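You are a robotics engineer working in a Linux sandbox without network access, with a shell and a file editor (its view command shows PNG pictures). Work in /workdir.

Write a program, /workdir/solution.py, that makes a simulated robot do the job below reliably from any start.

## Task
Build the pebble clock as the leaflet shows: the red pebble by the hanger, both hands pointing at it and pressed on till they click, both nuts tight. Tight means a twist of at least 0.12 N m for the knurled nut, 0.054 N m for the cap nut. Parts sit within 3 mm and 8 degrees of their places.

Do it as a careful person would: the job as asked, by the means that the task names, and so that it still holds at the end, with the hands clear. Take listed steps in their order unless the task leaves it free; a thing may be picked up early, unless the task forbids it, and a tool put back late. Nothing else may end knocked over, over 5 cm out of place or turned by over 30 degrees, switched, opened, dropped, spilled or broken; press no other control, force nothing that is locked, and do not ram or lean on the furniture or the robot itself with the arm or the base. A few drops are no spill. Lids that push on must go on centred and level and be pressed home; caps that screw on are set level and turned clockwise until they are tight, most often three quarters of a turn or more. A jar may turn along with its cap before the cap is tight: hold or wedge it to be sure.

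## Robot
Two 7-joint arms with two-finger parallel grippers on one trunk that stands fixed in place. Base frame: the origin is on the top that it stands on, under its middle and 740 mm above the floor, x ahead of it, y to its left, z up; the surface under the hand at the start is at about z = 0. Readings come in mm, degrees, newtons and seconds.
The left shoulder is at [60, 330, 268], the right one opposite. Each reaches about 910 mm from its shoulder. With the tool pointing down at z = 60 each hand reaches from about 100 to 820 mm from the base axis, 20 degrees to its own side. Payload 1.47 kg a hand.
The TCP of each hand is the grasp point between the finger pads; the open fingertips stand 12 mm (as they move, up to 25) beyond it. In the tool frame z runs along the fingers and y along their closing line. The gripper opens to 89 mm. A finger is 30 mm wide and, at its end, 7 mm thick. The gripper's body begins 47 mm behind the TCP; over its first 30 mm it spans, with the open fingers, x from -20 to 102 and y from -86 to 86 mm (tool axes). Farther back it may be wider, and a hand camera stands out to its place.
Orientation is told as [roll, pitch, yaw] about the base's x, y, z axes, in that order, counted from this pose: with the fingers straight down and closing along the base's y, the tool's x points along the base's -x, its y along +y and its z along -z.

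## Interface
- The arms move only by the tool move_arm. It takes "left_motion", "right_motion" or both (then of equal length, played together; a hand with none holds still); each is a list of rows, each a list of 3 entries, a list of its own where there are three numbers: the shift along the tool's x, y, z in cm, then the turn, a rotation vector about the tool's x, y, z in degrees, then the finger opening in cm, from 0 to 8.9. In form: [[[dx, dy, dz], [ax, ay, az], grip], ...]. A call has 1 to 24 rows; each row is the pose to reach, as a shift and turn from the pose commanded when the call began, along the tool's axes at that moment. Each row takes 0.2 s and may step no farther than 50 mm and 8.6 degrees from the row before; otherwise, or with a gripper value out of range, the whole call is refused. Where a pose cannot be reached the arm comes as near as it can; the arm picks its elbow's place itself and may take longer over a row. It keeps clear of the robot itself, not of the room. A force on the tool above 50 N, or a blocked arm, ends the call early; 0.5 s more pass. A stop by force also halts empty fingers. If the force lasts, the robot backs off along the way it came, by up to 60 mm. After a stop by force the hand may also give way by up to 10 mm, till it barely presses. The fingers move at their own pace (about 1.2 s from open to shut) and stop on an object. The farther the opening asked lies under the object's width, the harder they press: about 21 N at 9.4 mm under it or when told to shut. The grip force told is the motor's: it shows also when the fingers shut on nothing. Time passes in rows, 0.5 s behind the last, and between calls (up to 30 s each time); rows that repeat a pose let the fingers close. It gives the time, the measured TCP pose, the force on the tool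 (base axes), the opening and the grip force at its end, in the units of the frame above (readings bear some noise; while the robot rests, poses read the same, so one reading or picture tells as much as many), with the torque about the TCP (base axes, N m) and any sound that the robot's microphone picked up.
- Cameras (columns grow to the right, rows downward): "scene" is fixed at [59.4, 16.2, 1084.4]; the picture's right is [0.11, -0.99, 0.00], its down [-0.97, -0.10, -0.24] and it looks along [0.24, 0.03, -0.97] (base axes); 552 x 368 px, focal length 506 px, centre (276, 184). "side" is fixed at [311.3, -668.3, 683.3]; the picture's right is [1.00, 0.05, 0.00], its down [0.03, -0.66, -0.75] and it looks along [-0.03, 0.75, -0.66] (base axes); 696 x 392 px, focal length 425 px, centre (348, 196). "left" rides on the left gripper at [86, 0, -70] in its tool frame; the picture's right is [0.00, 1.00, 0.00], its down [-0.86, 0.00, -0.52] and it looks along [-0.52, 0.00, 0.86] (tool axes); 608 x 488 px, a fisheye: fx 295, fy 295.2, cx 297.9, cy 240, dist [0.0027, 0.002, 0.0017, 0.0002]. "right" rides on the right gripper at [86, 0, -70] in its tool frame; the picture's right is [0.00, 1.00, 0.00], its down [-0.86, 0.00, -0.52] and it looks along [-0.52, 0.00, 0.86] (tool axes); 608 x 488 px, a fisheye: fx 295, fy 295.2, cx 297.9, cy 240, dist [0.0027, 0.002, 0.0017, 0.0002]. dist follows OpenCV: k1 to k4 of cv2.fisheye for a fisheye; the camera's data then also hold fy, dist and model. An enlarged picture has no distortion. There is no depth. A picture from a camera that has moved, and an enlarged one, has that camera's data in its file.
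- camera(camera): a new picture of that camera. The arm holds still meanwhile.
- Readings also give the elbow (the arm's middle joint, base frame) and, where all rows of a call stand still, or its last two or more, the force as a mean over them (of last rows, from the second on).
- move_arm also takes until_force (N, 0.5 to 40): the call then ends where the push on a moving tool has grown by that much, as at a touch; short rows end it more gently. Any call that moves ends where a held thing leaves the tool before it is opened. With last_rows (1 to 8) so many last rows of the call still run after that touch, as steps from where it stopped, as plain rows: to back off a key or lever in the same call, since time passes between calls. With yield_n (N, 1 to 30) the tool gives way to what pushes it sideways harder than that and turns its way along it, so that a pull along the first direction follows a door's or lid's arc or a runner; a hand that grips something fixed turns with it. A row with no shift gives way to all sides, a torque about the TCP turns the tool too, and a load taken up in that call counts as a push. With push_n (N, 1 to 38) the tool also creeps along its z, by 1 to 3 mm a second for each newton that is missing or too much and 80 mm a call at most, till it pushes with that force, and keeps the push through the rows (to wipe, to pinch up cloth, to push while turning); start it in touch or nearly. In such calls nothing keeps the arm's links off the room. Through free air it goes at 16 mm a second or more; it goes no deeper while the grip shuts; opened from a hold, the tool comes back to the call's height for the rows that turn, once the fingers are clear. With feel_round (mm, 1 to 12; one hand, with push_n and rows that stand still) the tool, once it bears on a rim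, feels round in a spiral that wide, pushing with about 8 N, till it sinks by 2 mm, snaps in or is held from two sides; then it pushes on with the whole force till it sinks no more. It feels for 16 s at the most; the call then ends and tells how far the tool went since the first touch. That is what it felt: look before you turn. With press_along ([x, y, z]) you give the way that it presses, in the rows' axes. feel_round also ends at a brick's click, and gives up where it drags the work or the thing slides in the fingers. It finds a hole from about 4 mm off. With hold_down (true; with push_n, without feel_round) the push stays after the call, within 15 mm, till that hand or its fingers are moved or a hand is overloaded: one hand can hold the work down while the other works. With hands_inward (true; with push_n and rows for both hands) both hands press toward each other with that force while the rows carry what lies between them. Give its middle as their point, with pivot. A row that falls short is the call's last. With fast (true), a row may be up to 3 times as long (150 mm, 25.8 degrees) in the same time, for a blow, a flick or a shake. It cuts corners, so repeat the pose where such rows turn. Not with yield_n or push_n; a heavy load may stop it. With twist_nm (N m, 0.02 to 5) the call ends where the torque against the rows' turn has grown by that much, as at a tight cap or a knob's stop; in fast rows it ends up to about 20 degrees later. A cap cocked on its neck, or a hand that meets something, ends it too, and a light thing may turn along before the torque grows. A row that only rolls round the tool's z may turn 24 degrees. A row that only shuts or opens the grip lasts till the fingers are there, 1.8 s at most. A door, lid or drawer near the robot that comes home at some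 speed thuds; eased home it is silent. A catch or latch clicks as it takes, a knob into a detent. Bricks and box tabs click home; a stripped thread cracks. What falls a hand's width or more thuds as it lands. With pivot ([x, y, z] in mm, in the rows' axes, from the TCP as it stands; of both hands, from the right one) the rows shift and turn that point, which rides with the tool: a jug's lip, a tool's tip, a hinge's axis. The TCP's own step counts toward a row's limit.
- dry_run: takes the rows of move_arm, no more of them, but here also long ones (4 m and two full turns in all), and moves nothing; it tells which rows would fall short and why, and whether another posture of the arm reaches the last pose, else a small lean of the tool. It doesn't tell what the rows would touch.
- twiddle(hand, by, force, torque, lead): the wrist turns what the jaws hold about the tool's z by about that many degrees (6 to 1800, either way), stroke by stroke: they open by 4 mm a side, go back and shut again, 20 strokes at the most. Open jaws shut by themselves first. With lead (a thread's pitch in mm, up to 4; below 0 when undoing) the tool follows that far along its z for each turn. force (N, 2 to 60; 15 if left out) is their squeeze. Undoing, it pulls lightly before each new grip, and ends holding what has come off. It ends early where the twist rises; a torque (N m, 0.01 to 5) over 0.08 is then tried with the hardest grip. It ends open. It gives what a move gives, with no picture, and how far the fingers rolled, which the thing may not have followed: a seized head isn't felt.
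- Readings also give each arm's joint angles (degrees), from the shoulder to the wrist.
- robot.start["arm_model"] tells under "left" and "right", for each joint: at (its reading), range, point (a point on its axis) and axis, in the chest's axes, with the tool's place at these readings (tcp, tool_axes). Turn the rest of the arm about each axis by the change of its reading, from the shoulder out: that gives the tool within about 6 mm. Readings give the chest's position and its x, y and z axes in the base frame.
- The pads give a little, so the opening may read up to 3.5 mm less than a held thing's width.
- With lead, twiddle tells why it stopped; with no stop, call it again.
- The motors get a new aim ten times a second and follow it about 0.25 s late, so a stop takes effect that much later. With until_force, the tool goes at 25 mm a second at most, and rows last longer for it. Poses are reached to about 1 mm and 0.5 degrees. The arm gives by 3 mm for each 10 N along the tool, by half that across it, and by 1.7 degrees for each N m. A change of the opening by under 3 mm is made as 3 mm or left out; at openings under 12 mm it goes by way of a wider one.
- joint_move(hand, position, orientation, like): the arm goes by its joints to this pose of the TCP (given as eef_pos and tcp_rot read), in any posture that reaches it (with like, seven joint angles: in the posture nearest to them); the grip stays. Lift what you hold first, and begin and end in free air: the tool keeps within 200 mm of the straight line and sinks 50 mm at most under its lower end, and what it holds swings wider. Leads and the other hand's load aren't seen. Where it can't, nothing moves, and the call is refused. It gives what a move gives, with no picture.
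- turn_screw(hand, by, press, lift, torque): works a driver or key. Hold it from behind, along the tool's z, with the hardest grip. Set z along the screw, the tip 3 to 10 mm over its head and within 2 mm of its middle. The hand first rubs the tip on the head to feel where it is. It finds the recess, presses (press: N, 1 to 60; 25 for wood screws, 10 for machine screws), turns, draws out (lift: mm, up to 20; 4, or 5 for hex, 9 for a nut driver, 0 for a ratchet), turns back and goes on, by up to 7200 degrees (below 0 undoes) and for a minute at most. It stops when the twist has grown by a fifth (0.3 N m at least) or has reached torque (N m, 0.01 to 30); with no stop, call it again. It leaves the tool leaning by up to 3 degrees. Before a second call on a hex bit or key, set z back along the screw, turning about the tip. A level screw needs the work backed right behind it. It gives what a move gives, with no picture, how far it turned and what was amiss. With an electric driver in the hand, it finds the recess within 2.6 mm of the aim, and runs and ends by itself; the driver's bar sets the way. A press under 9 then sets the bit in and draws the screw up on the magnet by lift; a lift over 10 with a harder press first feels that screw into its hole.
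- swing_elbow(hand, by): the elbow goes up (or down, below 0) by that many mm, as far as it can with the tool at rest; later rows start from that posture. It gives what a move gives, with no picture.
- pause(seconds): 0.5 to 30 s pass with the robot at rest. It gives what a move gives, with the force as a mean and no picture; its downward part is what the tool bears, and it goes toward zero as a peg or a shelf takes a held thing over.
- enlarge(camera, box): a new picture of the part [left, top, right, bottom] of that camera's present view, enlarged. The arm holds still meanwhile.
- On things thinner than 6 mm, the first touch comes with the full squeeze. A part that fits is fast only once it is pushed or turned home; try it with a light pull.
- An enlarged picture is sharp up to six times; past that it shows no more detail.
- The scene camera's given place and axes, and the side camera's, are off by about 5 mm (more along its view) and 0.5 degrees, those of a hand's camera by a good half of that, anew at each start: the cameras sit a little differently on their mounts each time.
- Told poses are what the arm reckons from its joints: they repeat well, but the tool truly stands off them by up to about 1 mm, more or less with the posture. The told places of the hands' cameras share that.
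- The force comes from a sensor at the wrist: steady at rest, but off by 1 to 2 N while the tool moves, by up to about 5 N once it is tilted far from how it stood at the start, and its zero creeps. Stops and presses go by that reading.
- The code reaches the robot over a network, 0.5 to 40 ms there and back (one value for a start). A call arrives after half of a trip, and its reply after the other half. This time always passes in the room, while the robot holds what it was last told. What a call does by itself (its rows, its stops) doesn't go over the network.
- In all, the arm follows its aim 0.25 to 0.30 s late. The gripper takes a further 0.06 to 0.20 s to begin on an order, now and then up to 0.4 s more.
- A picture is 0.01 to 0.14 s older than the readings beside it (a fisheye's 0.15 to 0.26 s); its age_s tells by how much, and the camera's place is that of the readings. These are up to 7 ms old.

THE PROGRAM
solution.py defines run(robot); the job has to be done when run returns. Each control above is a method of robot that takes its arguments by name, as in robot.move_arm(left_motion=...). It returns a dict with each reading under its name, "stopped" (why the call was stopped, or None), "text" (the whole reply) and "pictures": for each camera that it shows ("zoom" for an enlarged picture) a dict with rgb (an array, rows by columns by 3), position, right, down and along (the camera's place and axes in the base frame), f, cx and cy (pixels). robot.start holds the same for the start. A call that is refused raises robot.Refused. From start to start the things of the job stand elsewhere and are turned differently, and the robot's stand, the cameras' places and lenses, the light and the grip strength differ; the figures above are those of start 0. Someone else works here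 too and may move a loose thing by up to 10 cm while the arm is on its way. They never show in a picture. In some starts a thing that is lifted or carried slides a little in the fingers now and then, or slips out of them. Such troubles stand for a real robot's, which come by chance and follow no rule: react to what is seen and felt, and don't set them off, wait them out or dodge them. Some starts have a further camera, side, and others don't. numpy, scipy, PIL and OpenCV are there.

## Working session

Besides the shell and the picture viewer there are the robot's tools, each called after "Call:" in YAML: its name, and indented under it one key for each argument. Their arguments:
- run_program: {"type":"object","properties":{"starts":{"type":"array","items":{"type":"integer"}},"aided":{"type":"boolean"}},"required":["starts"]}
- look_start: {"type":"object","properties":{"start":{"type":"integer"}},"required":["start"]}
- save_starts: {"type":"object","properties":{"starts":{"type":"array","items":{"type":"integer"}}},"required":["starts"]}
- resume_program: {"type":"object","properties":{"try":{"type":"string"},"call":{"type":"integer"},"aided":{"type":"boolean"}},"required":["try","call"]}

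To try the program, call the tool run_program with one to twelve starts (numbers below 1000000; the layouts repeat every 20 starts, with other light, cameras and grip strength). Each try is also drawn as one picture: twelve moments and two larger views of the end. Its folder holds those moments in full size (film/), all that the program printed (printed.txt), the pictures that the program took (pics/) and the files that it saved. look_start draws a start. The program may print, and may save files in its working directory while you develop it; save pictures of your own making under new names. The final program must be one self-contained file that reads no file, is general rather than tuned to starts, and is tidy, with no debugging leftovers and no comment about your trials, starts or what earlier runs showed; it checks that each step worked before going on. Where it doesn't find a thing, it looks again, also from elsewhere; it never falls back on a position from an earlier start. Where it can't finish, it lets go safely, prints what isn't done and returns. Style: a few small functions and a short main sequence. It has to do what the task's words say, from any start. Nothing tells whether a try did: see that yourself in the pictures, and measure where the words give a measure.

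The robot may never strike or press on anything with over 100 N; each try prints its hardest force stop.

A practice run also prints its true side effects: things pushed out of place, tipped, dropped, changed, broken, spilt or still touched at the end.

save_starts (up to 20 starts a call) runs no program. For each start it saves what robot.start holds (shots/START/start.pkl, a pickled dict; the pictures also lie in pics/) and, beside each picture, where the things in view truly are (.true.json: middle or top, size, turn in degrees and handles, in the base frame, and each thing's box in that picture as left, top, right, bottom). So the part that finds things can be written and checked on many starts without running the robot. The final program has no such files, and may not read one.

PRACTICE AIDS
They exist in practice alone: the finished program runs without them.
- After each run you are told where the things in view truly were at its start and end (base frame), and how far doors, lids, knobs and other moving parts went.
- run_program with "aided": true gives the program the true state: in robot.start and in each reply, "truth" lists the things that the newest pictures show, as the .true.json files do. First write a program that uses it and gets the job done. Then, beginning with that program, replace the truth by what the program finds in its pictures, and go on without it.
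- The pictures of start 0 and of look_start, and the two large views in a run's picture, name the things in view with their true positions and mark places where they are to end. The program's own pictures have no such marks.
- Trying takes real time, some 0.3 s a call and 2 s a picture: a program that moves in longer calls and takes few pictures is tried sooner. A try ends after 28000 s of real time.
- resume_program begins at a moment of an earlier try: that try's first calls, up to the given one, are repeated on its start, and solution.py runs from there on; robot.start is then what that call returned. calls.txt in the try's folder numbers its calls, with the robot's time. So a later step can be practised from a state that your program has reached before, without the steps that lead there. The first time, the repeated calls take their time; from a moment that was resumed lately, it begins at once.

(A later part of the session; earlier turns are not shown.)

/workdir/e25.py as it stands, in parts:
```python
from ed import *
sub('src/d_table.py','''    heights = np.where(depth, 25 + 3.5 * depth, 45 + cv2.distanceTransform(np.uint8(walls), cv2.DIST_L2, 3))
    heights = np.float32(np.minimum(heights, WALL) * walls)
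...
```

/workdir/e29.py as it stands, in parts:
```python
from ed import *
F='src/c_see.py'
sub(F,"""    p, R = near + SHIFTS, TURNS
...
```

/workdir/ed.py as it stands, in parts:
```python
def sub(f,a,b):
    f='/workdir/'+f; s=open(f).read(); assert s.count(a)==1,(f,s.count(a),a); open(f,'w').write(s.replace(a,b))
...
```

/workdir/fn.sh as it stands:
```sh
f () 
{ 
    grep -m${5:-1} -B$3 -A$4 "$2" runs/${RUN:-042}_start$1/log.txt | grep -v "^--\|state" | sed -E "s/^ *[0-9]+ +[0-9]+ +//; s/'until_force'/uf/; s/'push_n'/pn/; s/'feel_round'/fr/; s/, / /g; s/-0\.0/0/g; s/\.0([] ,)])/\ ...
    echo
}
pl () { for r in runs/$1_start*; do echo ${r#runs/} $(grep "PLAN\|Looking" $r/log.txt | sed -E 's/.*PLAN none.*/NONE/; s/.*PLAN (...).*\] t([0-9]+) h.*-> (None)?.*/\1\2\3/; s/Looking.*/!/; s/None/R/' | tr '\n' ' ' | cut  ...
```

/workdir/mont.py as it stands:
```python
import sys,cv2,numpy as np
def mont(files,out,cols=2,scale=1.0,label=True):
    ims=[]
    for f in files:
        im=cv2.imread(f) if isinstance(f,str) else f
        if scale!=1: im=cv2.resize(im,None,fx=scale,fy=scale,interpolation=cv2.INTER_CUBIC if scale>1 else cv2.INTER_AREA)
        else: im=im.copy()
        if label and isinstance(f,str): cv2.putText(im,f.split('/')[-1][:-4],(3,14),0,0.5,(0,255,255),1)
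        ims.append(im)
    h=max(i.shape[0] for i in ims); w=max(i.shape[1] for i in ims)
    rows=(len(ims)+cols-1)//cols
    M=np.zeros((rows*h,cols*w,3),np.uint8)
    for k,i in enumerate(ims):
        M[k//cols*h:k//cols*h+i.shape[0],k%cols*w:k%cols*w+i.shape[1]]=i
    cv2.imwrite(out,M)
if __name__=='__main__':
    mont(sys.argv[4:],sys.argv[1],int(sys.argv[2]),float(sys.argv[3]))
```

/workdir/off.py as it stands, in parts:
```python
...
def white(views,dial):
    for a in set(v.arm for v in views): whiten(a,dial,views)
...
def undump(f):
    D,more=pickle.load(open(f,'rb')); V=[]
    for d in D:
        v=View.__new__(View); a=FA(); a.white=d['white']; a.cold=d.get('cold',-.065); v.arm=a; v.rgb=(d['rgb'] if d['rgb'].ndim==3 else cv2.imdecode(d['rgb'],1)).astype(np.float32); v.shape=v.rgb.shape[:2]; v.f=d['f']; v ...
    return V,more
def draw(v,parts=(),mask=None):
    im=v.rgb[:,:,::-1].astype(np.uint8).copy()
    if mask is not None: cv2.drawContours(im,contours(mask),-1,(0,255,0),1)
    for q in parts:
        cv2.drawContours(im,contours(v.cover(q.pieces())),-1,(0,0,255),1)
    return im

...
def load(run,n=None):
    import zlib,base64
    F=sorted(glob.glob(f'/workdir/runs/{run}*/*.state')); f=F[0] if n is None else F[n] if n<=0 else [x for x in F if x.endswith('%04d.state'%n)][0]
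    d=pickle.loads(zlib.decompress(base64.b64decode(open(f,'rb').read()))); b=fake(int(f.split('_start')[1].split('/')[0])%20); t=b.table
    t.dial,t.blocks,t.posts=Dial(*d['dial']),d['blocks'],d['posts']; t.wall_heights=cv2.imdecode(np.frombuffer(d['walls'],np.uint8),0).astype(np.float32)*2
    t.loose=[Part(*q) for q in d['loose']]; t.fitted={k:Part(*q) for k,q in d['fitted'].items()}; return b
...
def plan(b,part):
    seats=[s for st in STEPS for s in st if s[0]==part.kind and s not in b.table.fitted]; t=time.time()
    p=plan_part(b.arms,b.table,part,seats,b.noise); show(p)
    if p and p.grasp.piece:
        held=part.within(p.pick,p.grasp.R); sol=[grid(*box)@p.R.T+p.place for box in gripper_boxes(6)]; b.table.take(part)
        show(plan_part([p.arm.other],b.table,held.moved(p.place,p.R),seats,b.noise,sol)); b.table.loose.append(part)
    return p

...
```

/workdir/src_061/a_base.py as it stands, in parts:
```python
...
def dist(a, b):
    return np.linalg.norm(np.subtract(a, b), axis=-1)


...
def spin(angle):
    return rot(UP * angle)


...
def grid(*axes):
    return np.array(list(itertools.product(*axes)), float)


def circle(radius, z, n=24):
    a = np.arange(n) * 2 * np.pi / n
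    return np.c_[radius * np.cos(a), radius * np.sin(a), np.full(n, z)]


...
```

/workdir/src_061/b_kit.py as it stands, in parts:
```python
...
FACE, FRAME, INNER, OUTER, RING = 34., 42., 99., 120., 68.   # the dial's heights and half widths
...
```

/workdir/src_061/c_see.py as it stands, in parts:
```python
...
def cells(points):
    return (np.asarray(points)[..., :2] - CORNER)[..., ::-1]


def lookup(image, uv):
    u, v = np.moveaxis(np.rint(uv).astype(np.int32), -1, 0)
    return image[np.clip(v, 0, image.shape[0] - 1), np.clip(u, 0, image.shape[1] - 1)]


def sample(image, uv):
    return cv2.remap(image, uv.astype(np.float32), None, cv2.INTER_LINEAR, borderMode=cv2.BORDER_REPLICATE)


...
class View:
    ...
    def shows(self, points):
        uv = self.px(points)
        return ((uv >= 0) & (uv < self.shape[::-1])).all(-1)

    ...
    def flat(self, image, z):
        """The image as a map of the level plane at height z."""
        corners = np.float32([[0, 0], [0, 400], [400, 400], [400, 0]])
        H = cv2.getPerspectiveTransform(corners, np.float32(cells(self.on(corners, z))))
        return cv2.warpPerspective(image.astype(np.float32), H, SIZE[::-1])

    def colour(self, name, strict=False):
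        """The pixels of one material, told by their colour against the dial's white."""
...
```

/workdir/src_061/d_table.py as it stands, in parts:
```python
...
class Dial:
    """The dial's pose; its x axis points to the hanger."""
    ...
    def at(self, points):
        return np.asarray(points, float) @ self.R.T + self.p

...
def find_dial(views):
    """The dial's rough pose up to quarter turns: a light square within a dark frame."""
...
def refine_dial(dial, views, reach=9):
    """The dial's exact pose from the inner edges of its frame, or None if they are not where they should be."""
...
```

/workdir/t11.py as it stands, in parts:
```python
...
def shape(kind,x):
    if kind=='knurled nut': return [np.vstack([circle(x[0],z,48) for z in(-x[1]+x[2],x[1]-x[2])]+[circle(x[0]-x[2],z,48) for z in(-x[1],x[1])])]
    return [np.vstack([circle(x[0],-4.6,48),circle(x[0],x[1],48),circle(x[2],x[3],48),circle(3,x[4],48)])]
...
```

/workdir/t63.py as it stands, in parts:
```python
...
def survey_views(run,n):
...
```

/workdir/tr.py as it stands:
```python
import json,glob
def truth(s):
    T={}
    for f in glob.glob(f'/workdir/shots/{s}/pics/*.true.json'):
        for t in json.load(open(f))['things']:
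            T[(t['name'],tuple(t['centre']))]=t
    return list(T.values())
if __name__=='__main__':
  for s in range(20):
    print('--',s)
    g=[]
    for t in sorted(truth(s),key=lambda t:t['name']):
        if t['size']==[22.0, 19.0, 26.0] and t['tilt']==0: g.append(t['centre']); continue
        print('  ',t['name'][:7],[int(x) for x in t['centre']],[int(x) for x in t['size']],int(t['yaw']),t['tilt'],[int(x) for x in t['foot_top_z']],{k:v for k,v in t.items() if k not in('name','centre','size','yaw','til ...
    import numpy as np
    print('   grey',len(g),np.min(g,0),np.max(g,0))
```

Call:
run_program:
  starts: [84,110,79,81,39,99]
  aided: true

```text
start 84: the program ran to its end; ended at 1664 s after 900 calls; force stops 0; side effects: none; picture: runs/062_start84/film.png
truly, at the start (base frame, mm): clock dial middle [306.0, 75.0, 33.0], turned -90.0 degrees; pegged pebble middle [350.0, -200.0, 24.0], turned -152.0 degrees; pegged pebble middle [265.0, 365.0, 23.0], turned 84.0 degrees; pegged pebble middle [263.0, 309.0, 23.0], turned -157.0 degrees; pegged pebble middle [350.0, -260.0, 24.0], turned 14.0 degrees; pegged pebble middle [262.0, 253.0, 23.0], turned 41.0 degrees; pegged pebble middle [320.0, 363.0, 23.0], turned -131.0 degrees; pegged pebble middle [425.0, -61.0, 10.0], turned -48.0 degrees; pegged pebble middle [319.0, 307.0, 23.0], turned -138.0 degrees; pegged pebble middle [318.0, 251.0, 23.0], turned 127.0 degrees; pegged pebble middle [476.0, -228.0, 14.0], turned -66.0 degrees; pegged pebble middle [377.0, 362.0, 23.0], turned 175.0 degrees; pegged pebble middle [375.0, 306.0, 23.0], turned -179.0 degrees; knurled nut middle [290.0, -208.0, 18.0], turned 90.0 degrees; hour hand middle [300.0, -94.0, 5.0], turned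 85.0 degrees; minute hand middle [205.0, -355.0, 5.0], turned 95.0 degrees
truly, at the end (base frame, mm): clock dial middle [304.0, 72.0, 33.0], turned -89.0 degrees; pegged pebble middle [357.0, 73.0, 38.0], turned -152.0 degrees; pegged pebble middle [349.0, 106.0, 37.0], turned 6.0 degrees; pegged pebble middle [254.0, 131.0, 37.0], turned -165.0 degrees; pegged pebble middle [221.0, 71.0, 38.0], turned 14.0 degrees; pegged pebble middle [349.0, 38.0, 37.0], turned 50.0 degrees; pegged pebble middle [230.0, 38.0, 37.0], turned -93.0 degrees; pegged pebble middle [290.0, 4.0, 38.0], turned 11.0 degrees; pegged pebble middle [323.0, 14.0, 37.0], turned -92.0 degrees; pegged pebble middle [256.0, 13.0, 37.0], turned 136.0 degrees; pegged pebble middle [288.0, 140.0, 38.0], turned -66.0 degrees; pegged pebble middle [230.0, 105.0, 37.0], turned 176.0 degrees; pegged pebble middle [324.0, 131.0, 37.0], turned 114.0 degrees; knurled nut middle [289.0, 72.0, 38.0], turned 85.0 degrees; hour hand middle [305.0, 72.0, 48.0], turned -90.0 degrees; minute hand middle [313.0, 72.0, 57.0], turned -89.0 degrees
The clock is built. x1
1592  1663 end

start 110: the program ran to its end; ended at 1608 s after 850 calls; force stops 0; side effects: none; picture: runs/062_start110/film.png
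truly, at the start (base frame, mm): clock dial middle [296.0, 48.0, 33.0], turned -92.0 degrees; pegged pebble middle [358.0, -221.0, 24.0], turned -157.0 degrees; pegged pebble middle [264.0, 366.0, 23.0], turned 85.0 degrees; pegged pebble middle [264.0, 310.0, 23.0], turned -155.0 degrees; pegged pebble middle [353.0, -281.0, 24.0], turned 9.0 degrees; pegged pebble middle [264.0, 254.0, 23.0], turned 43.0 degrees; pegged pebble middle [320.0, 366.0, 23.0], turned -129.0 degrees; pegged pebble middle [401.0, -106.0, 14.0], turned 96.0 degrees; pegged pebble middle [320.0, 310.0, 23.0], turned -136.0 degrees; pegged pebble middle [320.0, 254.0, 23.0], turned 129.0 degrees; pegged pebble middle [456.0, -306.0, 14.0], turned 55.0 degrees; pegged pebble middle [376.0, 366.0, 23.0], turned 177.0 degrees; pegged pebble middle [376.0, 310.0, 23.0], turned -177.0 degrees; knurled nut middle [298.0, -224.0, 18.0], turned 86.0 degrees; hour hand middle [203.0, -142.0, 6.0], turned 95.0 degrees; minute hand middle [226.0, -308.0, 13.0], turned -81.0 degrees
truly, at the end (base frame, mm): clock dial middle [297.0, 48.0, 33.0], turned -93.0 degrees; pegged pebble middle [350.0, 45.0, 38.0], turned -171.0 degrees; pegged pebble middle [252.0, 108.0, 37.0], turned 86.0 degrees; pegged pebble middle [340.0, 11.0, 37.0], turned -166.0 degrees; pegged pebble middle [215.0, 52.0, 38.0], turned 10.0 degrees; pegged pebble middle [223.0, 17.0, 37.0], turned 44.0 degrees; pegged pebble middle [245.0, -9.0, 37.0], turned -114.0 degrees; pegged pebble middle [279.0, -21.0, 38.0], turned 95.0 degrees; pegged pebble middle [342.0, 80.0, 37.0], turned -130.0 degrees; pegged pebble middle [314.0, -11.0, 37.0], turned 140.0 degrees; pegged pebble middle [285.0, 116.0, 38.0], turned -4.0 degrees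; pegged pebble middle [225.0, 86.0, 37.0], turned -167.0 degrees; pegged pebble middle [319.0, 106.0, 37.0], turned 113.0 degrees; knurled nut middle [282.0, 48.0, 38.0], turned 61.0 degrees; hour hand middle [298.0, 47.0, 48.0], turned -93.0 degrees; minute hand middle [306.0, 47.0, 57.0], turned -92.0 degrees
The clock is built. x1
1526  1607 end

start 79: the program ran to its end; ended at 2402 s after 1148 calls; force stops 0; side effects: none; picture: runs/062_start79/film.png
truly, at the start (base frame, mm): clock dial middle [317.0, 106.0, 33.0], turned 173.0 degrees; pegged pebble middle [298.0, -156.0, 17.0], turned 62.0 degrees; pegged pebble middle [264.0, 416.0, 23.0], turned 85.0 degrees; pegged pebble middle [264.0, 360.0, 23.0], turned -155.0 degrees; pegged pebble middle [330.0, -205.0, 24.0], turned 12.0 degrees; pegged pebble middle [264.0, 304.0, 23.0], turned 43.0 degrees; pegged pebble middle [320.0, 416.0, 23.0], turned -129.0 degrees; pegged pebble middle [464.0, -126.0, 14.0], turned -74.0 degrees; pegged pebble middle [320.0, 360.0, 23.0], turned -136.0 degrees; pegged pebble middle [320.0, 304.0, 23.0], turned 129.0 degrees; pegged pebble middle [387.0, -207.0, 24.0], turned -99.0 degrees; pegged pebble middle [376.0, 416.0, 23.0], turned 177.0 degrees; pegged pebble middle [376.0, 360.0, 23.0], turned -177.0 degrees; knurled nut middle [271.0, -151.0, 18.0], turned 93.0 degrees; hour hand middle [189.0, -101.0, 13.0], turned -114.0 degrees; minute hand middle [278.0, -337.0, 5.0], turned 93.0 degrees
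truly, at the end (base frame, mm): clock dial middle [316.0, 106.0, 33.0], turned 173.0 degrees; pegged pebble middle [311.0, 53.0, 38.0], turned 30.0 degrees; pegged pebble middle [291.0, 182.0, 37.0], turned 85.0 degrees; pegged pebble middle [277.0, 67.0, 37.0], turned -155.0 degrees; pegged pebble middle [326.0, 188.0, 38.0], turned -48.0 degrees; pegged pebble middle [373.0, 79.0, 37.0], turned 46.0 degrees; pegged pebble middle [380.0, 147.0, 37.0], turned -128.0 degrees; pegged pebble middle [250.0, 129.0, 38.0], turned -43.0 degrees; pegged pebble middle [256.0, 94.0, 37.0], turned -119.0 degrees; pegged pebble middle [345.0, 58.0, 37.0], turned 145.0 degrees; pegged pebble middle [386.0, 113.0, 38.0], turned -144.0 degrees; pegged pebble middle [264.0, 161.0, 37.0], turned 177.0 degrees; pegged pebble middle [359.0, 175.0, 37.0], turned -148.0 degrees; knurled nut middle [318.0, 120.0, 38.0], turned 86.0 degrees; hour hand middle [316.0, 105.0, 48.0], turned 173.0 degrees; minute hand middle [315.0, 97.0, 57.0], turned 174.0 degrees
the part slipped out of the fingers x1
the dial has moved x1
The clock is built. x1
2135  2401 end

start 81: the program ran to its end; ended at 1772 s after 947 calls; force stops 0; side effects: none; picture: runs/062_start81/film.png
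truly, at the start (base frame, mm): clock dial middle [228.0, 94.0, 33.0], turned 70.0 degrees; pegged pebble middle [311.0, -72.0, 14.0], turned -39.0 degrees; pegged pebble middle [214.0, 416.0, 23.0], turned 85.0 degrees; pegged pebble middle [214.0, 360.0, 23.0], turned -155.0 degrees; pegged pebble middle [299.0, -210.0, 24.0], turned 14.0 degrees; pegged pebble middle [214.0, 304.0, 23.0], turned 43.0 degrees; pegged pebble middle [270.0, 416.0, 23.0], turned -129.0 degrees; pegged pebble middle [393.0, -159.0, 14.0], turned 136.0 degrees; pegged pebble middle [270.0, 360.0, 23.0], turned -136.0 degrees; pegged pebble middle [270.0, 304.0, 23.0], turned 129.0 degrees; pegged pebble middle [405.0, -235.0, 14.0], turned 7.0 degrees; pegged pebble middle [326.0, 416.0, 23.0], turned 177.0 degrees; pegged pebble middle [326.0, 360.0, 23.0], turned -177.0 degrees; knurled nut middle [240.0, -158.0, 18.0], turned 90.0 degrees; hour hand middle [228.0, -106.0, 13.0], turned -26.0 degrees; minute hand middle [228.0, -322.0, 5.0], turned 127.0 degrees
truly, at the end (base frame, mm): clock dial middle [227.0, 94.0, 33.0], turned 70.0 degrees; pegged pebble middle [177.0, 112.0, 38.0], turned 112.0 degrees; pegged pebble middle [308.0, 102.0, 37.0], turned 41.0 degrees; pegged pebble middle [292.0, 133.0, 37.0], turned -173.0 degrees; pegged pebble middle [263.0, 153.0, 38.0], turned 60.0 degrees; pegged pebble middle [189.0, 45.0, 37.0], turned 43.0 degrees; pegged pebble middle [253.0, 22.0, 37.0], turned 111.0 degrees; pegged pebble middle [219.0, 26.0, 38.0], turned -158.0 degrees; pegged pebble middle [284.0, 37.0, 37.0], turned -106.0 degrees; pegged pebble middle [228.0, 156.0, 37.0], turned 134.0 degrees; pegged pebble middle [304.0, 66.0, 38.0], turned 7.0 degrees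; pegged pebble middle [174.0, 78.0, 37.0], turned 162.0 degrees; pegged pebble middle [197.0, 141.0, 37.0], turned -173.0 degrees; knurled nut middle [241.0, 89.0, 38.0], turned 79.0 degrees; hour hand middle [226.0, 94.0, 48.0], turned 70.0 degrees; minute hand middle [219.0, 97.0, 57.0], turned 70.0 degrees
the black pebble is no longer where it was x1
the hanger is not in view x1
The clock is built. x1
1721  1771 end

start 39: the program ran to its end; ended at 1476 s after 791 calls; force stops 0; side effects: none; picture: runs/062_start39/film.png
truly, at the start (base frame, mm): clock dial middle [317.0, 106.0, 33.0], turned 173.0 degrees; pegged pebble middle [298.0, -156.0, 17.0], turned 62.0 degrees; pegged pebble middle [264.0, 416.0, 23.0], turned 85.0 degrees; pegged pebble middle [264.0, 360.0, 23.0], turned -155.0 degrees; pegged pebble middle [330.0, -205.0, 24.0], turned 12.0 degrees; pegged pebble middle [264.0, 304.0, 23.0], turned 43.0 degrees; pegged pebble middle [320.0, 416.0, 23.0], turned -129.0 degrees; pegged pebble middle [464.0, -126.0, 14.0], turned -74.0 degrees; pegged pebble middle [320.0, 360.0, 23.0], turned -136.0 degrees; pegged pebble middle [320.0, 304.0, 23.0], turned 129.0 degrees; pegged pebble middle [387.0, -207.0, 24.0], turned -99.0 degrees; pegged pebble middle [376.0, 416.0, 23.0], turned 177.0 degrees; pegged pebble middle [376.0, 360.0, 23.0], turned -177.0 degrees; knurled nut middle [271.0, -151.0, 18.0], turned 93.0 degrees; hour hand middle [189.0, -101.0, 13.0], turned -114.0 degrees; minute hand middle [278.0, -337.0, 5.0], turned 93.0 degrees
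truly, at the end (base frame, mm): clock dial middle [317.0, 107.0, 33.0], turned 173.0 degrees; pegged pebble middle [311.0, 54.0, 38.0], turned 24.0 degrees; pegged pebble middle [381.0, 147.0, 37.0], turned 40.0 degrees; pegged pebble middle [291.0, 184.0, 37.0], turned -158.0 degrees; pegged pebble middle [250.0, 129.0, 38.0], turned 11.0 degrees; pegged pebble middle [278.0, 66.0, 37.0], turned 43.0 degrees; pegged pebble middle [256.0, 94.0, 37.0], turned -104.0 degrees; pegged pebble middle [326.0, 189.0, 38.0], turned -58.0 degrees; pegged pebble middle [359.0, 176.0, 37.0], turned -73.0 degrees; pegged pebble middle [373.0, 80.0, 37.0], turned 129.0 degrees; pegged pebble middle [386.0, 114.0, 38.0], turned -144.0 degrees; pegged pebble middle [264.0, 162.0, 37.0], turned 162.0 degrees; pegged pebble middle [346.0, 59.0, 37.0], turned 154.0 degrees; knurled nut middle [318.0, 121.0, 38.0], turned 96.0 degrees; hour hand middle [317.0, 106.0, 48.0], turned 173.0 degrees; minute hand middle [315.0, 98.0, 57.0], turned 173.0 degrees
solution.py:264: RuntimeWarning: invalid value encountered in cast
  u, v = np.moveaxis(np.rint(uv).astype(np.int32), -1, 0)
The clock is built. x1
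1388  1475 end

start 99: the program ran to its end; ended at 1684 s after 893 calls; force stops 0; side effects: none; picture: runs/062_start99/film.png
truly, at the start (base frame, mm): clock dial middle [317.0, 106.0, 33.0], turned 173.0 degrees; pegged pebble middle [298.0, -156.0, 17.0], turned 62.0 degrees; pegged pebble middle [264.0, 416.0, 23.0], turned 85.0 degrees; pegged pebble middle [264.0, 360.0, 23.0], turned -155.0 degrees; pegged pebble middle [330.0, -205.0, 24.0], turned 12.0 degrees; pegged pebble middle [264.0, 304.0, 23.0], turned 43.0 degrees; pegged pebble middle [320.0, 416.0, 23.0], turned -129.0 degrees; pegged pebble middle [464.0, -126.0, 14.0], turned -74.0 degrees; pegged pebble middle [320.0, 360.0, 23.0], turned -136.0 degrees; pegged pebble middle [320.0, 304.0, 23.0], turned 129.0 degrees; pegged pebble middle [387.0, -207.0, 24.0], turned -99.0 degrees; pegged pebble middle [376.0, 416.0, 23.0], turned 177.0 degrees; pegged pebble middle [376.0, 360.0, 23.0], turned -177.0 degrees; knurled nut middle [271.0, -151.0, 18.0], turned 93.0 degrees; hour hand middle [189.0, -101.0, 13.0], turned -114.0 degrees; minute hand middle [278.0, -337.0, 5.0], turned 93.0 degrees
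truly, at the end (base frame, mm): clock dial middle [316.0, 105.0, 33.0], turned 173.0 degrees; pegged pebble middle [311.0, 52.0, 38.0], turned 24.0 degrees; pegged pebble middle [372.0, 78.0, 37.0], turned -25.0 degrees; pegged pebble middle [291.0, 182.0, 37.0], turned -158.0 degrees; pegged pebble middle [325.0, 187.0, 38.0], turned -49.0 degrees; pegged pebble middle [256.0, 92.0, 37.0], turned 45.0 degrees; pegged pebble middle [277.0, 66.0, 37.0], turned -78.0 degrees; pegged pebble middle [251.0, 128.0, 38.0], turned -135.0 degrees; pegged pebble middle [380.0, 146.0, 37.0], turned -120.0 degrees; pegged pebble middle [359.0, 174.0, 37.0], turned 133.0 degrees; pegged pebble middle [387.0, 112.0, 38.0], turned -129.0 degrees; pegged pebble middle [345.0, 57.0, 37.0], turned 166.0 degrees; pegged pebble middle [263.0, 161.0, 37.0], turned -171.0 degrees; knurled nut middle [318.0, 120.0, 38.0], turned 80.0 degrees; hour hand middle [316.0, 105.0, 48.0], turned 173.0 degrees; minute hand middle [316.0, 97.0, 57.0], turned 175.0 degrees
The clock is built. x1
1597  1684 end
```

```bash
cd /workdir; grep -n -B6 -A4 "Looking" runs/062_start81/log.txt | cut -c1-220 | grep -v state; echo; grep -n -B5 -A3 "Looking" runs/062_start79/log.txt | cut -c1-220 | grep -v state; ls runs/062_start81 | grep "survey\|nodial"; ls runs/062_start79 | grep "survey\|nodial"; . ./fn.sh; pl 062
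```

```text
80- 633   717  dial [240.3, 89.6, 0.0] 160.0 ('true', [240.6, 89.0], 160.0)
81- 633   717  inspect #368 red pe [176.4, 112.9, 43.0] t0 h113 n 81 sc 0.92 fill 0.98 OK ('d', [0.6, -0.8, 0.2], [0.0, 0.0, 1.0]) | true d[-0.1, 0.2, 0.7] t0 y112.0
82- 633   717 FITTED red pe [177.0, 112.1, 43.2] t1 h113 2
84- 637   717 PLAN black  [299.5, -209.5, 29.3] t0 h13 r yaw -182 lean -10 roll 0 off 3.5 depth 5.4 w 23.2 hold 5.9 -> [-68.0, -0.0] [304.0, 67.0, 63.0] yaw -182 tip 10 t0 short 0.1 cost [7.7] 3.2s
85- 640   724  inspect #371 black  [299.5, -209.5, 29.3] t0 h13 n 79 sc 0.91 fill 0.99 OK ('d', [-2.4, -5.8, -0.1], [0.0, -0.0, 2.0]) | true d[0.1, 0.7, 0.3] t0 y15.0
86:Looking again: the black pebble is no longer where it was
87- 676   769 strays 14 loose 11 fitted 2
88- 713   806 locate dark [293.0, 553.0, 9.0] 5 l [('bla', 0.0, 0.04), ('gre', 0.0, 0.04), ('hou', 0.0, 0.07)] -> None  37s
89- 719   814    route l [461.0, 573.0, 80.0] [358.0, 576.0, 135.0] [[423.0, 495.0, 80.0], [346.0, 497.0, 135.0]]
90- 749   845 locate dark [413.0, 601.0, 9.0] 5 l [('bla', 0.0, 0.07), ('gre', 0.59, 0.07), ('hou', 0.0, 0.14)] -> None  36s
--
356-1527  1589    #875 l 0 {'by': 540} [240.7, 89.0, 90.5] [0.0, 0.0, 0.0] F [-0.4, -0.9, 0.3] g22.0/0  fingers rolled: 540.0 strokes: 4
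357-1580  1634    #880 l 0 {'by': 540} [240.8, 88.9, 90.4] [0.0, -0.0, 0.0] F [-0.5, -1.4, 0.2] g22.5/0  fingers rolled: 540.0 strokes: 4
358-1643  1686    #885 l 0 {'by': 540} [240.7, 88.8, 90.3] [0.0, -0.0, 47.0] F [-0.6, -1.1, 0.0] g22.5/0  fingers rolled: 508.0 strokes: 5 stopped: the twist at the wrist rose to the torque asked for
359-1646  1688  dial [240.7, 88.6, 0.0] 160.0 ('true', [240.6, 89.0], 160.0)
360-1647  1688  inspect #889 cap nu [240.7, 88.6, 66.5] t0 h0 n 42 sc 0.67 fill 0.88 OK ('d', [-0.4, 0.2, 0.2], [-1.0, -0.0, -0.0]) | true d[14.3, -5.3, 18.7] t0 y70.0
361-1647  1688 FITTED cap nu [240.3, 88.7, 66.7] t1 h-0 16
362:Looking again: the hanger is not in view
363-1717  1765 strays 2 loose 0 fitted 16
364-The clock is built.
365-1721  1771 end

50- 494   551  inspect #369 knurle [505.5, 389.9, 4.5] t0 h171 n 74 sc 0.79 fill 0.98 OK ('d', [0.0, -0.6, 0.0], [0.0, -0.0, -0.0]) | true d[-0.4, 0.3, 0.5] t0 y96.0
51- 498   559    #374 l 3 {'until_force': 4} [504.6, 389.3, 27.1] [0.0, 0.0, -164.0] F [-0.1, 0.0, 0.2] g29.2/0 [z4.0 t0 y96.0]
52- 499   560    #375 l 1 {} [505.3, 388.9, 27.3] [0.0, 0.0, -164.0] F [-0.1, -0.1, 0.3] g20.4/27 [z4.0 t0 y95.0]
53- 501   564    #376 l 3 {'until_force': 6} [505.1, 389.8, 100.8] [0.0, 0.0, -164.0] F [-0.4, -0.2, -0.5] g20.4/26 [z78.0 t0 y95.0]
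54- 501   564    route l [505.0, 390.0, 101.0] [319.0, 121.0, 101.0] [[456.0, 357.0, 120.0], [316.0, 155.0, 120.0]]
55:Looking again: the part slipped out of the fingers
56- 534   605 strays 15 loose 15 fitted 0
57- 548   625 locate brass [326.0, 144.0, 43.0] 3 l [('knu', 0.78, 0.72), ('cap', 0.61, 0.29)] -> knurle [324.5, 143.2, 38.6] t0 h-30 | true d[0.5, 0.2, 0.6] t180 y-106.0 14s
--
124-1145  1438 PLAN red pe [294.5, -154.3, 19.8] t65 h145 l yaw -200 lean 10 roll 0 off 10.7 depth 4.3 w 27.1 hold 2.6 -> [68.0, -0.0] [313.0, 41.0, 68.0] yaw -238 tip 56 t0 short 4.8 cost [67.3] 3.3s
125-1155  1455  inspect #609 red pe [294.5, -154.3, 19.8] t65 h145 n 67 sc 0.88 fill 0.97 OK ('d', [-0.1, 0.8, -0.1], [-0.0, 0.0, 0.0]) | true d[-0.2, 0.2, 0.8] t64 y62.0
126-1159  1463    #614 l 3 {'until_force': 4} [281.5, -148.3, 37.9] [0.0, 10.0, 160.0] F [0.0, -0.5, -1.3] g36.4/0 
127-1160  1464    #615 l 1 {} [281.4, -148.4, 38.1] [0.0, 10.0, 160.0] F [-0.3, -0.6, -0.7] g26.8/22 
128-1163  1467    #616 l 3 {'until_force': 6} [281.3, -148.6, 103.6] [0.0, 10.0, 160.0] F [-0.1, -0.3, -1.7] g26.8/22 
129:Looking again: the dial has moved
130-1170  1474    #621 l 1 {'until_force': 4} [295.1, 30.1, 151.5] [-23.0, -52.0, 140.0] F [-2.3, -1.0, -2.4] g26.4/28 
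131-1171  1474    route l [295.0, 30.0, 152.0] [491.0, 466.0, 104.0] [[303.0, 145.0, 152.0], [400.0, 363.0, 120.0]]
132-1179  1484    #625 l 2 {'until_force': 3} [490.5, 466.2, 30.0] [0.0, 10.0, 175.0] F [-0.2, -0.1, -1.7] g26.4/27 
0087_survey.jpg
0087_survey.pk
0401_survey.jpg
0401_survey.pk
0945_survey.jpg
0945_survey.pk
0085_survey.jpg
0085_survey.pk
0405_survey.jpg
0405_survey.pk
0620_nodial.jpg
0620_nodial.pk
0655_survey.jpg
0655_survey.pk
1144_survey.jpg
1144_survey.pk
062_start110 knu0 red0 bla0 bla0 bla0 gre0 gre0 gre0 gre0 gre0 gre0 gre0 gre0 hou91R hou0 min0 cap0R cap0
062_start39 knu0R knu0 red63 bla0 bla0 bla0 gre0 gre0 gre0 gre0 gre0 gre0 gre0 gre0 hou26 min0 cap0
062_start79 knu0R knu0 ! knu0 knu180R knu88R knu0 red65 ! red64 bla0 bla0 bla0 gre0 gre0 gre0 gre0 gre0 gre0 gre0 gre0 hou26 min0 cap0
062_start81 knu0 red158R red174R red47 bla0 ! bla0 bla0 bla0 gre0 gre0 gre0 gre0 gre0 gre0 gre0 gre0 hou0 min0 cap0 !
062_start84 knu0 bla87R bla2 red0 bla0 bla0 gre0 gre0 gre0 gre0 gre0 gre0 gre0 gre0 hou0 min0 cap0R cap0
062_start99 knu0R knu0 red64 bla0 bla0 bla0 gre0 gre0 gre0 gre0 gre0 gre62R gre107R gre18 gre0 gre0 gre0 hou26 min0 cap0
```

```bash
cd /workdir; cat > t73.py <<'E'
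from t63 import *
d='runs/062_start81'
calls=[l.split() for l in open(d+'/calls.txt')]; en=[int(c[0]) for c in calls if c[-1]=='enlarge']; print(en[-18:])
V=survey_views('062_start81',en[-9]); b=load('062_start81',-1); t=b.table
for v in V: v.arm.cold=-.065
dial=find_dial(V); print(dial.p,dial.yaw,t.dial.p,t.dial.yaw); r=refine_dial(dial,V); print(r and (r.p,r.yaw))
brass = np.max([v.flat(v.colour('brass'), 38) for v in V], 0)
dial=r or dial
print([lookup(brass, cells(Dial(*dial.p[:2], dial.yaw + a).at(circle(9, 0) + [136, 0, 0]))).mean() for a in (0,90,180,270)])
W,_=undump('runs/062_start79/0620_nodial.pk'); print(_)
mont([draw(v,mask=v.colour('brass')) for v in (V[0],V[1],V[4])]+[draw(W[0])],'/tmp/m.png',2,.8)
E
python3 t73.py
```

```text
[888, 889, 893, 896, 899, 902, 908, 911, 914, 917, 922, 925, 928, 931, 936, 939, 942, 945]
[240.  88.   0.] 69 [240.32246326  90.3486241    0.        ] 160.17794614005845
(array([240.23845583,  88.85243308,   0.        ]), np.float64(70.24189929055281))
[np.float32(0.0), np.float32(0.007975261), np.float32(0.0), np.float32(0.0)]
{'dial': (np.float64(319.14210031082325), np.float64(119.60997898565161), np.float64(263.36037040432245), np.float64(0.0))}
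```

View /tmp/m.png

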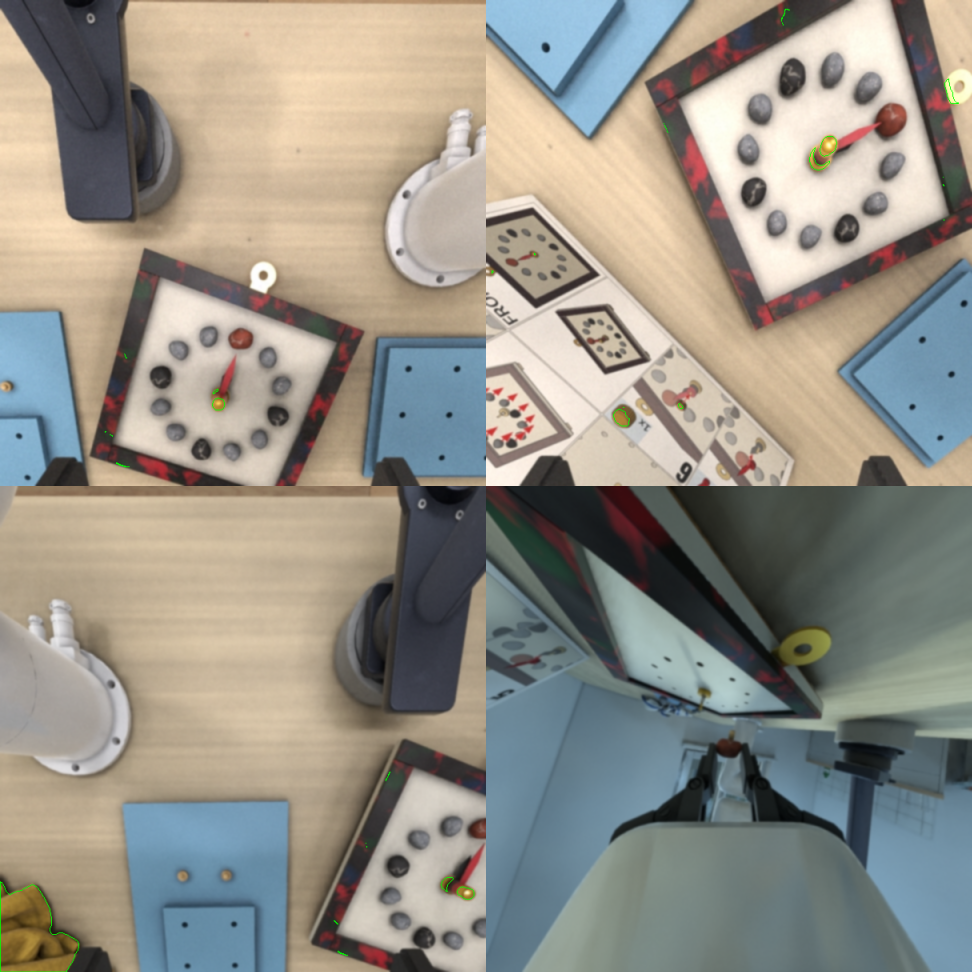

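```bash
cd /workdir; cat > t73.py <<'E'
from off import *
ims=[]
for f in sorted(glob.glob('runs/0[56]*/*_nodial.pk'))[-8:]:
    W,m=undump(f); view=W[0]; dial=Dial(*m['dial'])
    if len(W)>1: continue
    reach=16; steps=np.arange(-reach, reach, .25); im=draw(view); print(f,view.p.round(),view.shape,round(view.f))
    for side in (0,90,180,270):
        R = dial.R @ spin(side)
        z = FRAME if (view.p - dial.p) @ R[:, 0] > INNER else FACE
        along = np.arange(-84, 85, 4.)
        scan = grid(along, INNER + steps, [z])[:, [1, 0, 2]].reshape(len(along), -1, 3) @ R.T + dial.p
        profile = sample(view.rgb[..., 1] / view.arm.white[1], view.px(scan))
        fall = -gaussian_filter1d(profile, 4, order=1)
        rough = steps[(fall / (profile + .05)).argmax(1), None]
        fall[abs(steps - rough + 1) > 2] = 0
        clear = view.shows(scan).all(1) & ~lookup(view.hidden, view.px(scan)).any(1)
        good = clear & (fall.max(1) > .012)
        px=view.px(scan); res=dist(px[:,0],px[:,-1])/32
        print('  ',side,z,clear.sum(),good.sum(),'fall %.3f'%np.median(fall.max(1)[clear]) if clear.any() else '',steps[fall.argmax(1)][good][::4],'px/mm',res[clear][::12].round(2))
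        for k in np.flatnonzero(clear): cv2.circle(im,tuple(np.int32(px[k,64])),1,(0,255,0) if good[k] else (0,0,255))
    ims.append(im)
mont(ims,'/tmp/m.png',3,.7)
E
python3 t73.py
```

```text
runs/062_start79/0620_nodial.pk [362. -54.  96.] (608, 608) 142
   0 42.0 43 41 fall 0.039 [-1.25 -0.5  -0.5  -0.75 -0.75 -0.75 -1.   -1.   -1.   -1.25 -1.25] px/mm [1.02 1.12 1.24 1.77]
   90 34.0 43 32 fall 0.013 [-0.5  -0.5  -0.5  -0.5   4.5   4.75  4.75  4.75] px/mm [5.74 2.62 1.68 1.23]
   180 34.0 43 0 fall 0.006 [] px/mm [0.18 0.15 0.19 0.23]
   270 34.0 43 4 fall 0.010 [3.5] px/mm [0.4  0.42 0.45 0.47]
```

```bash
cd /workdir; python3 - <<'E'
from ed import *
sub('src/d_table.py','''        profile = sample(view.rgb[..., 1] / view.arm.white[1], view.px(scan))
''','''        uv = view.px(scan)
        profile = sample(view.rgb[..., 1] / view.arm.white[1], uv)
''')
sub('src/d_table.py','''        clear = view.shows(scan).all(1) & ~lookup(view.hidden, view.px(scan)).any(1)
''','''        sharp = dist(uv[:, 0], uv[:, -1]) > 1.2 * reach
        clear = sharp & view.shows(scan).all(1) & ~lookup(view.hidden, uv).any(1)
''')
sub('src/c_see.py','''    u, v = np.moveaxis(np.rint(uv).astype(np.int32), -1, 0)
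    return image[np.clip(v, 0, image.shape[0] - 1), np.clip(u, 0, image.shape[1] - 1)]
''','''    u, v = (np.clip(uv[..., k] + .5, 0, size - 1).astype(np.int32) for k, size in enumerate(image.shape[1::-1]))
    return image[v, u]
''')
E
cat > t73.py <<'E'
from off import *
for f in sorted(glob.glob('runs/0[3456]*/*_nodial.pk')):
    try: W,m=undump(f)
    except Exception as e: continue
    if len(W)>1: continue
    dial=Dial(*m['dial']); r=refine_dial(dial,W,16); r2=r and refine_dial(r,W,3)
    print(f[5:22],W[0].p.round(),r and ((r.p-dial.p).round(1),round(r.yaw-dial.yaw,1)),r2 and ((r2.p-dial.p).round(1),round(r2.yaw-dial.yaw,1)))
b=load('062_start79',0); t=time.time(); plan(b,b.table.loose[0]); print(time.time()-t)
E
python3 t73.py; grep -n "lookup(" src/*.py | grep -v "cells(\|px(\|def " | cut -c1-170; grep " dial " runs/062_start79/log.txt | sed -n 5,9p
```

```text
039_start0/0204_n [246. 144. 176.] (array([-0.5,  0.7,  0. ]), np.float64(0.0)) (array([-0.5,  0.7,  0. ]), np.float64(-0.1))
039_start0/0880_n [371.  96. 142.] (array([0.3, 5.4, 0. ]), np.float64(0.1)) None
042_start0/0519_n [395. 108. 184.] (array([ 0.4, -0.3,  0. ]), np.float64(-0.1)) (array([ 0.5, -0.2,  0. ]), np.float64(-0.1))
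042_start0/0578_n [373. 110. 153.] (array([0.3, 5.2, 0. ]), np.float64(0.2)) None
042_start0/0592_n [370. 103. 141.] (array([0.3, 5.4, 0. ]), np.float64(0.1)) (array([0.3, 5.4, 0. ]), np.float64(0.1))
042_start0/0624_n [397. 110. 183.] (array([ 0. , -1.2,  0. ]), np.float64(-0.1)) (array([ 0.2, -1.1,  0. ]), np.float64(-0.1))
042_start0/0814_n [403. 105. 183.] (array([ 0. , -0.4,  0. ]), np.float64(0.0)) (array([ 0. , -0.4,  0. ]), np.float64(-0.0))
042_start0/0912_n [410. 101. 184.] (array([ 0.7, -0. ,  0. ]), np.float64(-0.1)) (array([ 0.7, -0. ,  0. ]), np.float64(-0.1))
042_start0/0991_n [407. 104. 183.] (array([ 0.3, -0.2,  0. ]), np.float64(-0.0)) (array([0.8, 0.1, 0. ]), np.float64(-0.0))
042_start0/1080_n [397. 110. 183.] (array([-0.9, -0.6,  0. ]), np.float64(-0.1)) (array([-0.7, -0.6,  0. ]), np.float64(-0.1))
042_start0/1140_n [401. 107. 183.] (array([ 0.3, -0.6,  0. ]), np.float64(0.0)) (array([ 0.5, -0.5,  0. ]), np.float64(0.0))
042_start0/1200_n [403. 104. 183.] (array([ 0.4, -1.4,  0. ]), np.float64(0.1)) (array([ 0.4, -1.4,  0. ]), np.float64(0.1))
046_start79/0511_ [363. -52.  96.] (array([0.2, 1. , 0. ]), np.float64(0.2)) (array([0.4, 1. , 0. ]), np.float64(0.1))
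062_start79/0620_ [362. -54.  96.] (array([-0.6,  0.9,  0. ]), np.float64(0.2)) (array([-0.5,  0.9,  0. ]), np.float64(0.2))
   grey p [264. 304.  30.] t0 r yaw -117 lean 0 off 0.0 dep 7.2 hold 4.8 seat [279.  66.  61.] t0 [23.1] 
4.163583278656006
src/c_see.py:155:    good = (contrast.max(1) > .45) & ~lookup(view.hidden, beyond) & ((beyond > 0) & (beyond < view.shape[::-1])).all(1)
src/d_table.py:61:        clear = sharp & view.shows(scan).all(1) & ~lookup(view.hidden, uv).any(1)
src/d_table.py:252:                    free = lookup(bare, rim).mean()
src/e_arm.py:14:        return [(points[..., 2] - lookup(self.grown(margin), uv)).min(-1) for margin in margins]
1140  1438  dial [319.1, 119.6, 0.0] 263.4 ('true', [318.8, 120.4], 263.0)
Looking again: the dial has moved
1255  1572  dial [318.3, 121.9, 0.0] 263.5 ('true', [318.8, 120.4], 263.0)
1270  1587  dial [318.2, 121.9, 0.0] 263.5 ('true', [318.8, 120.4], 263.0)
1299  1619  dial [319.1, 119.9, 0.0] 263.4 ('true', [318.8, 120.4], 263.0)
```

```bash
cd /workdir; cp src_061/c_see.py src/c_see.py; cat > t74.py <<'E'
from off import *
ims=[]
for f in ('runs/039_start0/0880_nodial.pk','runs/042_start0/0592_nodial.pk'):
    W,m=undump(f); view=W[0]; dial=Dial(*m['dial'])
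    reach=16; steps=np.arange(-reach, reach, .25); im=draw(view); print(f,view.p.round(),dial.p.round(1),round(dial.yaw,1))
    for side in (0,90,180,270):
        R = dial.R @ spin(side)
        z = FRAME if (view.p - dial.p) @ R[:, 0] > INNER else FACE
        along = np.arange(-84, 85, 4.)
        scan = grid(along, INNER + steps, [z])[:, [1, 0, 2]].reshape(len(along), -1, 3) @ R.T + dial.p
        profile = sample(view.rgb[..., 1] / view.arm.white[1], view.px(scan))
        fall = -gaussian_filter1d(profile, 4, order=1)
        rough = steps[(fall / (profile + .05)).argmax(1), None]
        fall[abs(steps - rough + 1) > 2] = 0
        clear = view.shows(scan).all(1) & ~lookup(view.hidden, view.px(scan)).any(1)
        good = clear & (fall.max(1) > .012)
        px=view.px(scan); res=dist(px[:,0],px[:,-1])/32
        print('  ',side,z,clear.sum(),good.sum(),'fall %.3f'%np.median(fall.max(1)[clear]) if clear.any() else '',steps[fall.argmax(1)][good][::4],'px/mm',res[clear][::12].round(2))
        for k in np.flatnonzero(clear): cv2.circle(im,tuple(np.int32(px[k,64])),1,(0,255,0) if good[k] else (0,0,255))
    ims.append(im)
mont(ims,'/tmp/m.png',2,.9)
E
python3 t74.py; grep " dial " runs/042_start0/log.txt | sed -n 3,6p
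```

```text
runs/039_start0/0880_nodial.pk [371.  96. 142.] [295.6  67.1   0. ] 355.1
   0 34.0 0 0  [] px/mm []
   90 34.0 40 30 fall 0.013 [6.75 6.25 6.5  6.75 7.   6.75 6.5  6.5 ] px/mm [1.73 1.19 0.92 0.74]
   180 34.0 38 32 fall 0.014 [-3.75 -5.   -3.75 -4.   -3.75 -4.   -4.25 -3.75] px/mm [0.39 0.4  0.46 0.59]
   270 34.0 29 29 fall 0.025 [-3.75 -4.25 -4.   -4.25 -4.25 -4.25 -4.5  -4.75] px/mm [1.03 1.39 2.09]
runs/042_start0/0592_nodial.pk [370. 103. 141.] [293.7  64.6   0. ] 355.1
   0 34.0 0 0  [] px/mm []
   90 34.0 42 31 fall 0.014 [5.5  6.   6.25 6.5  6.25 6.   6.   6.25] px/mm [2.07 1.33 0.99 0.78]
   180 34.0 39 33 fall 0.014 [-3.75 -4.25 -5.5  -5.   -4.25 -4.5  -4.25 -4.   -3.5 ] px/mm [0.38 0.39 0.44 0.54]
   270 34.0 32 32 fall 0.024 [-4.25 -4.5  -4.5  -4.5  -4.25 -4.5  -4.75 -5.  ] px/mm [0.87 1.12 1.59]
 299   349  dial [300.1, 72.4, 0.0] 355.3 ('true', [300.6, 72.3], -5.0)
 429   533  dial [299.5, 70.8, 0.0] 355.1 ('true', [299.6, 70.3], -5.0)
 481   602  dial [299.4, 70.8, 0.0] 355.3 ('true', [299.6, 70.3], -5.0)
 493   616  dial [299.8, 70.5, 0.0] 355.3 ('true', [299.6, 70.3], -5.0)
```

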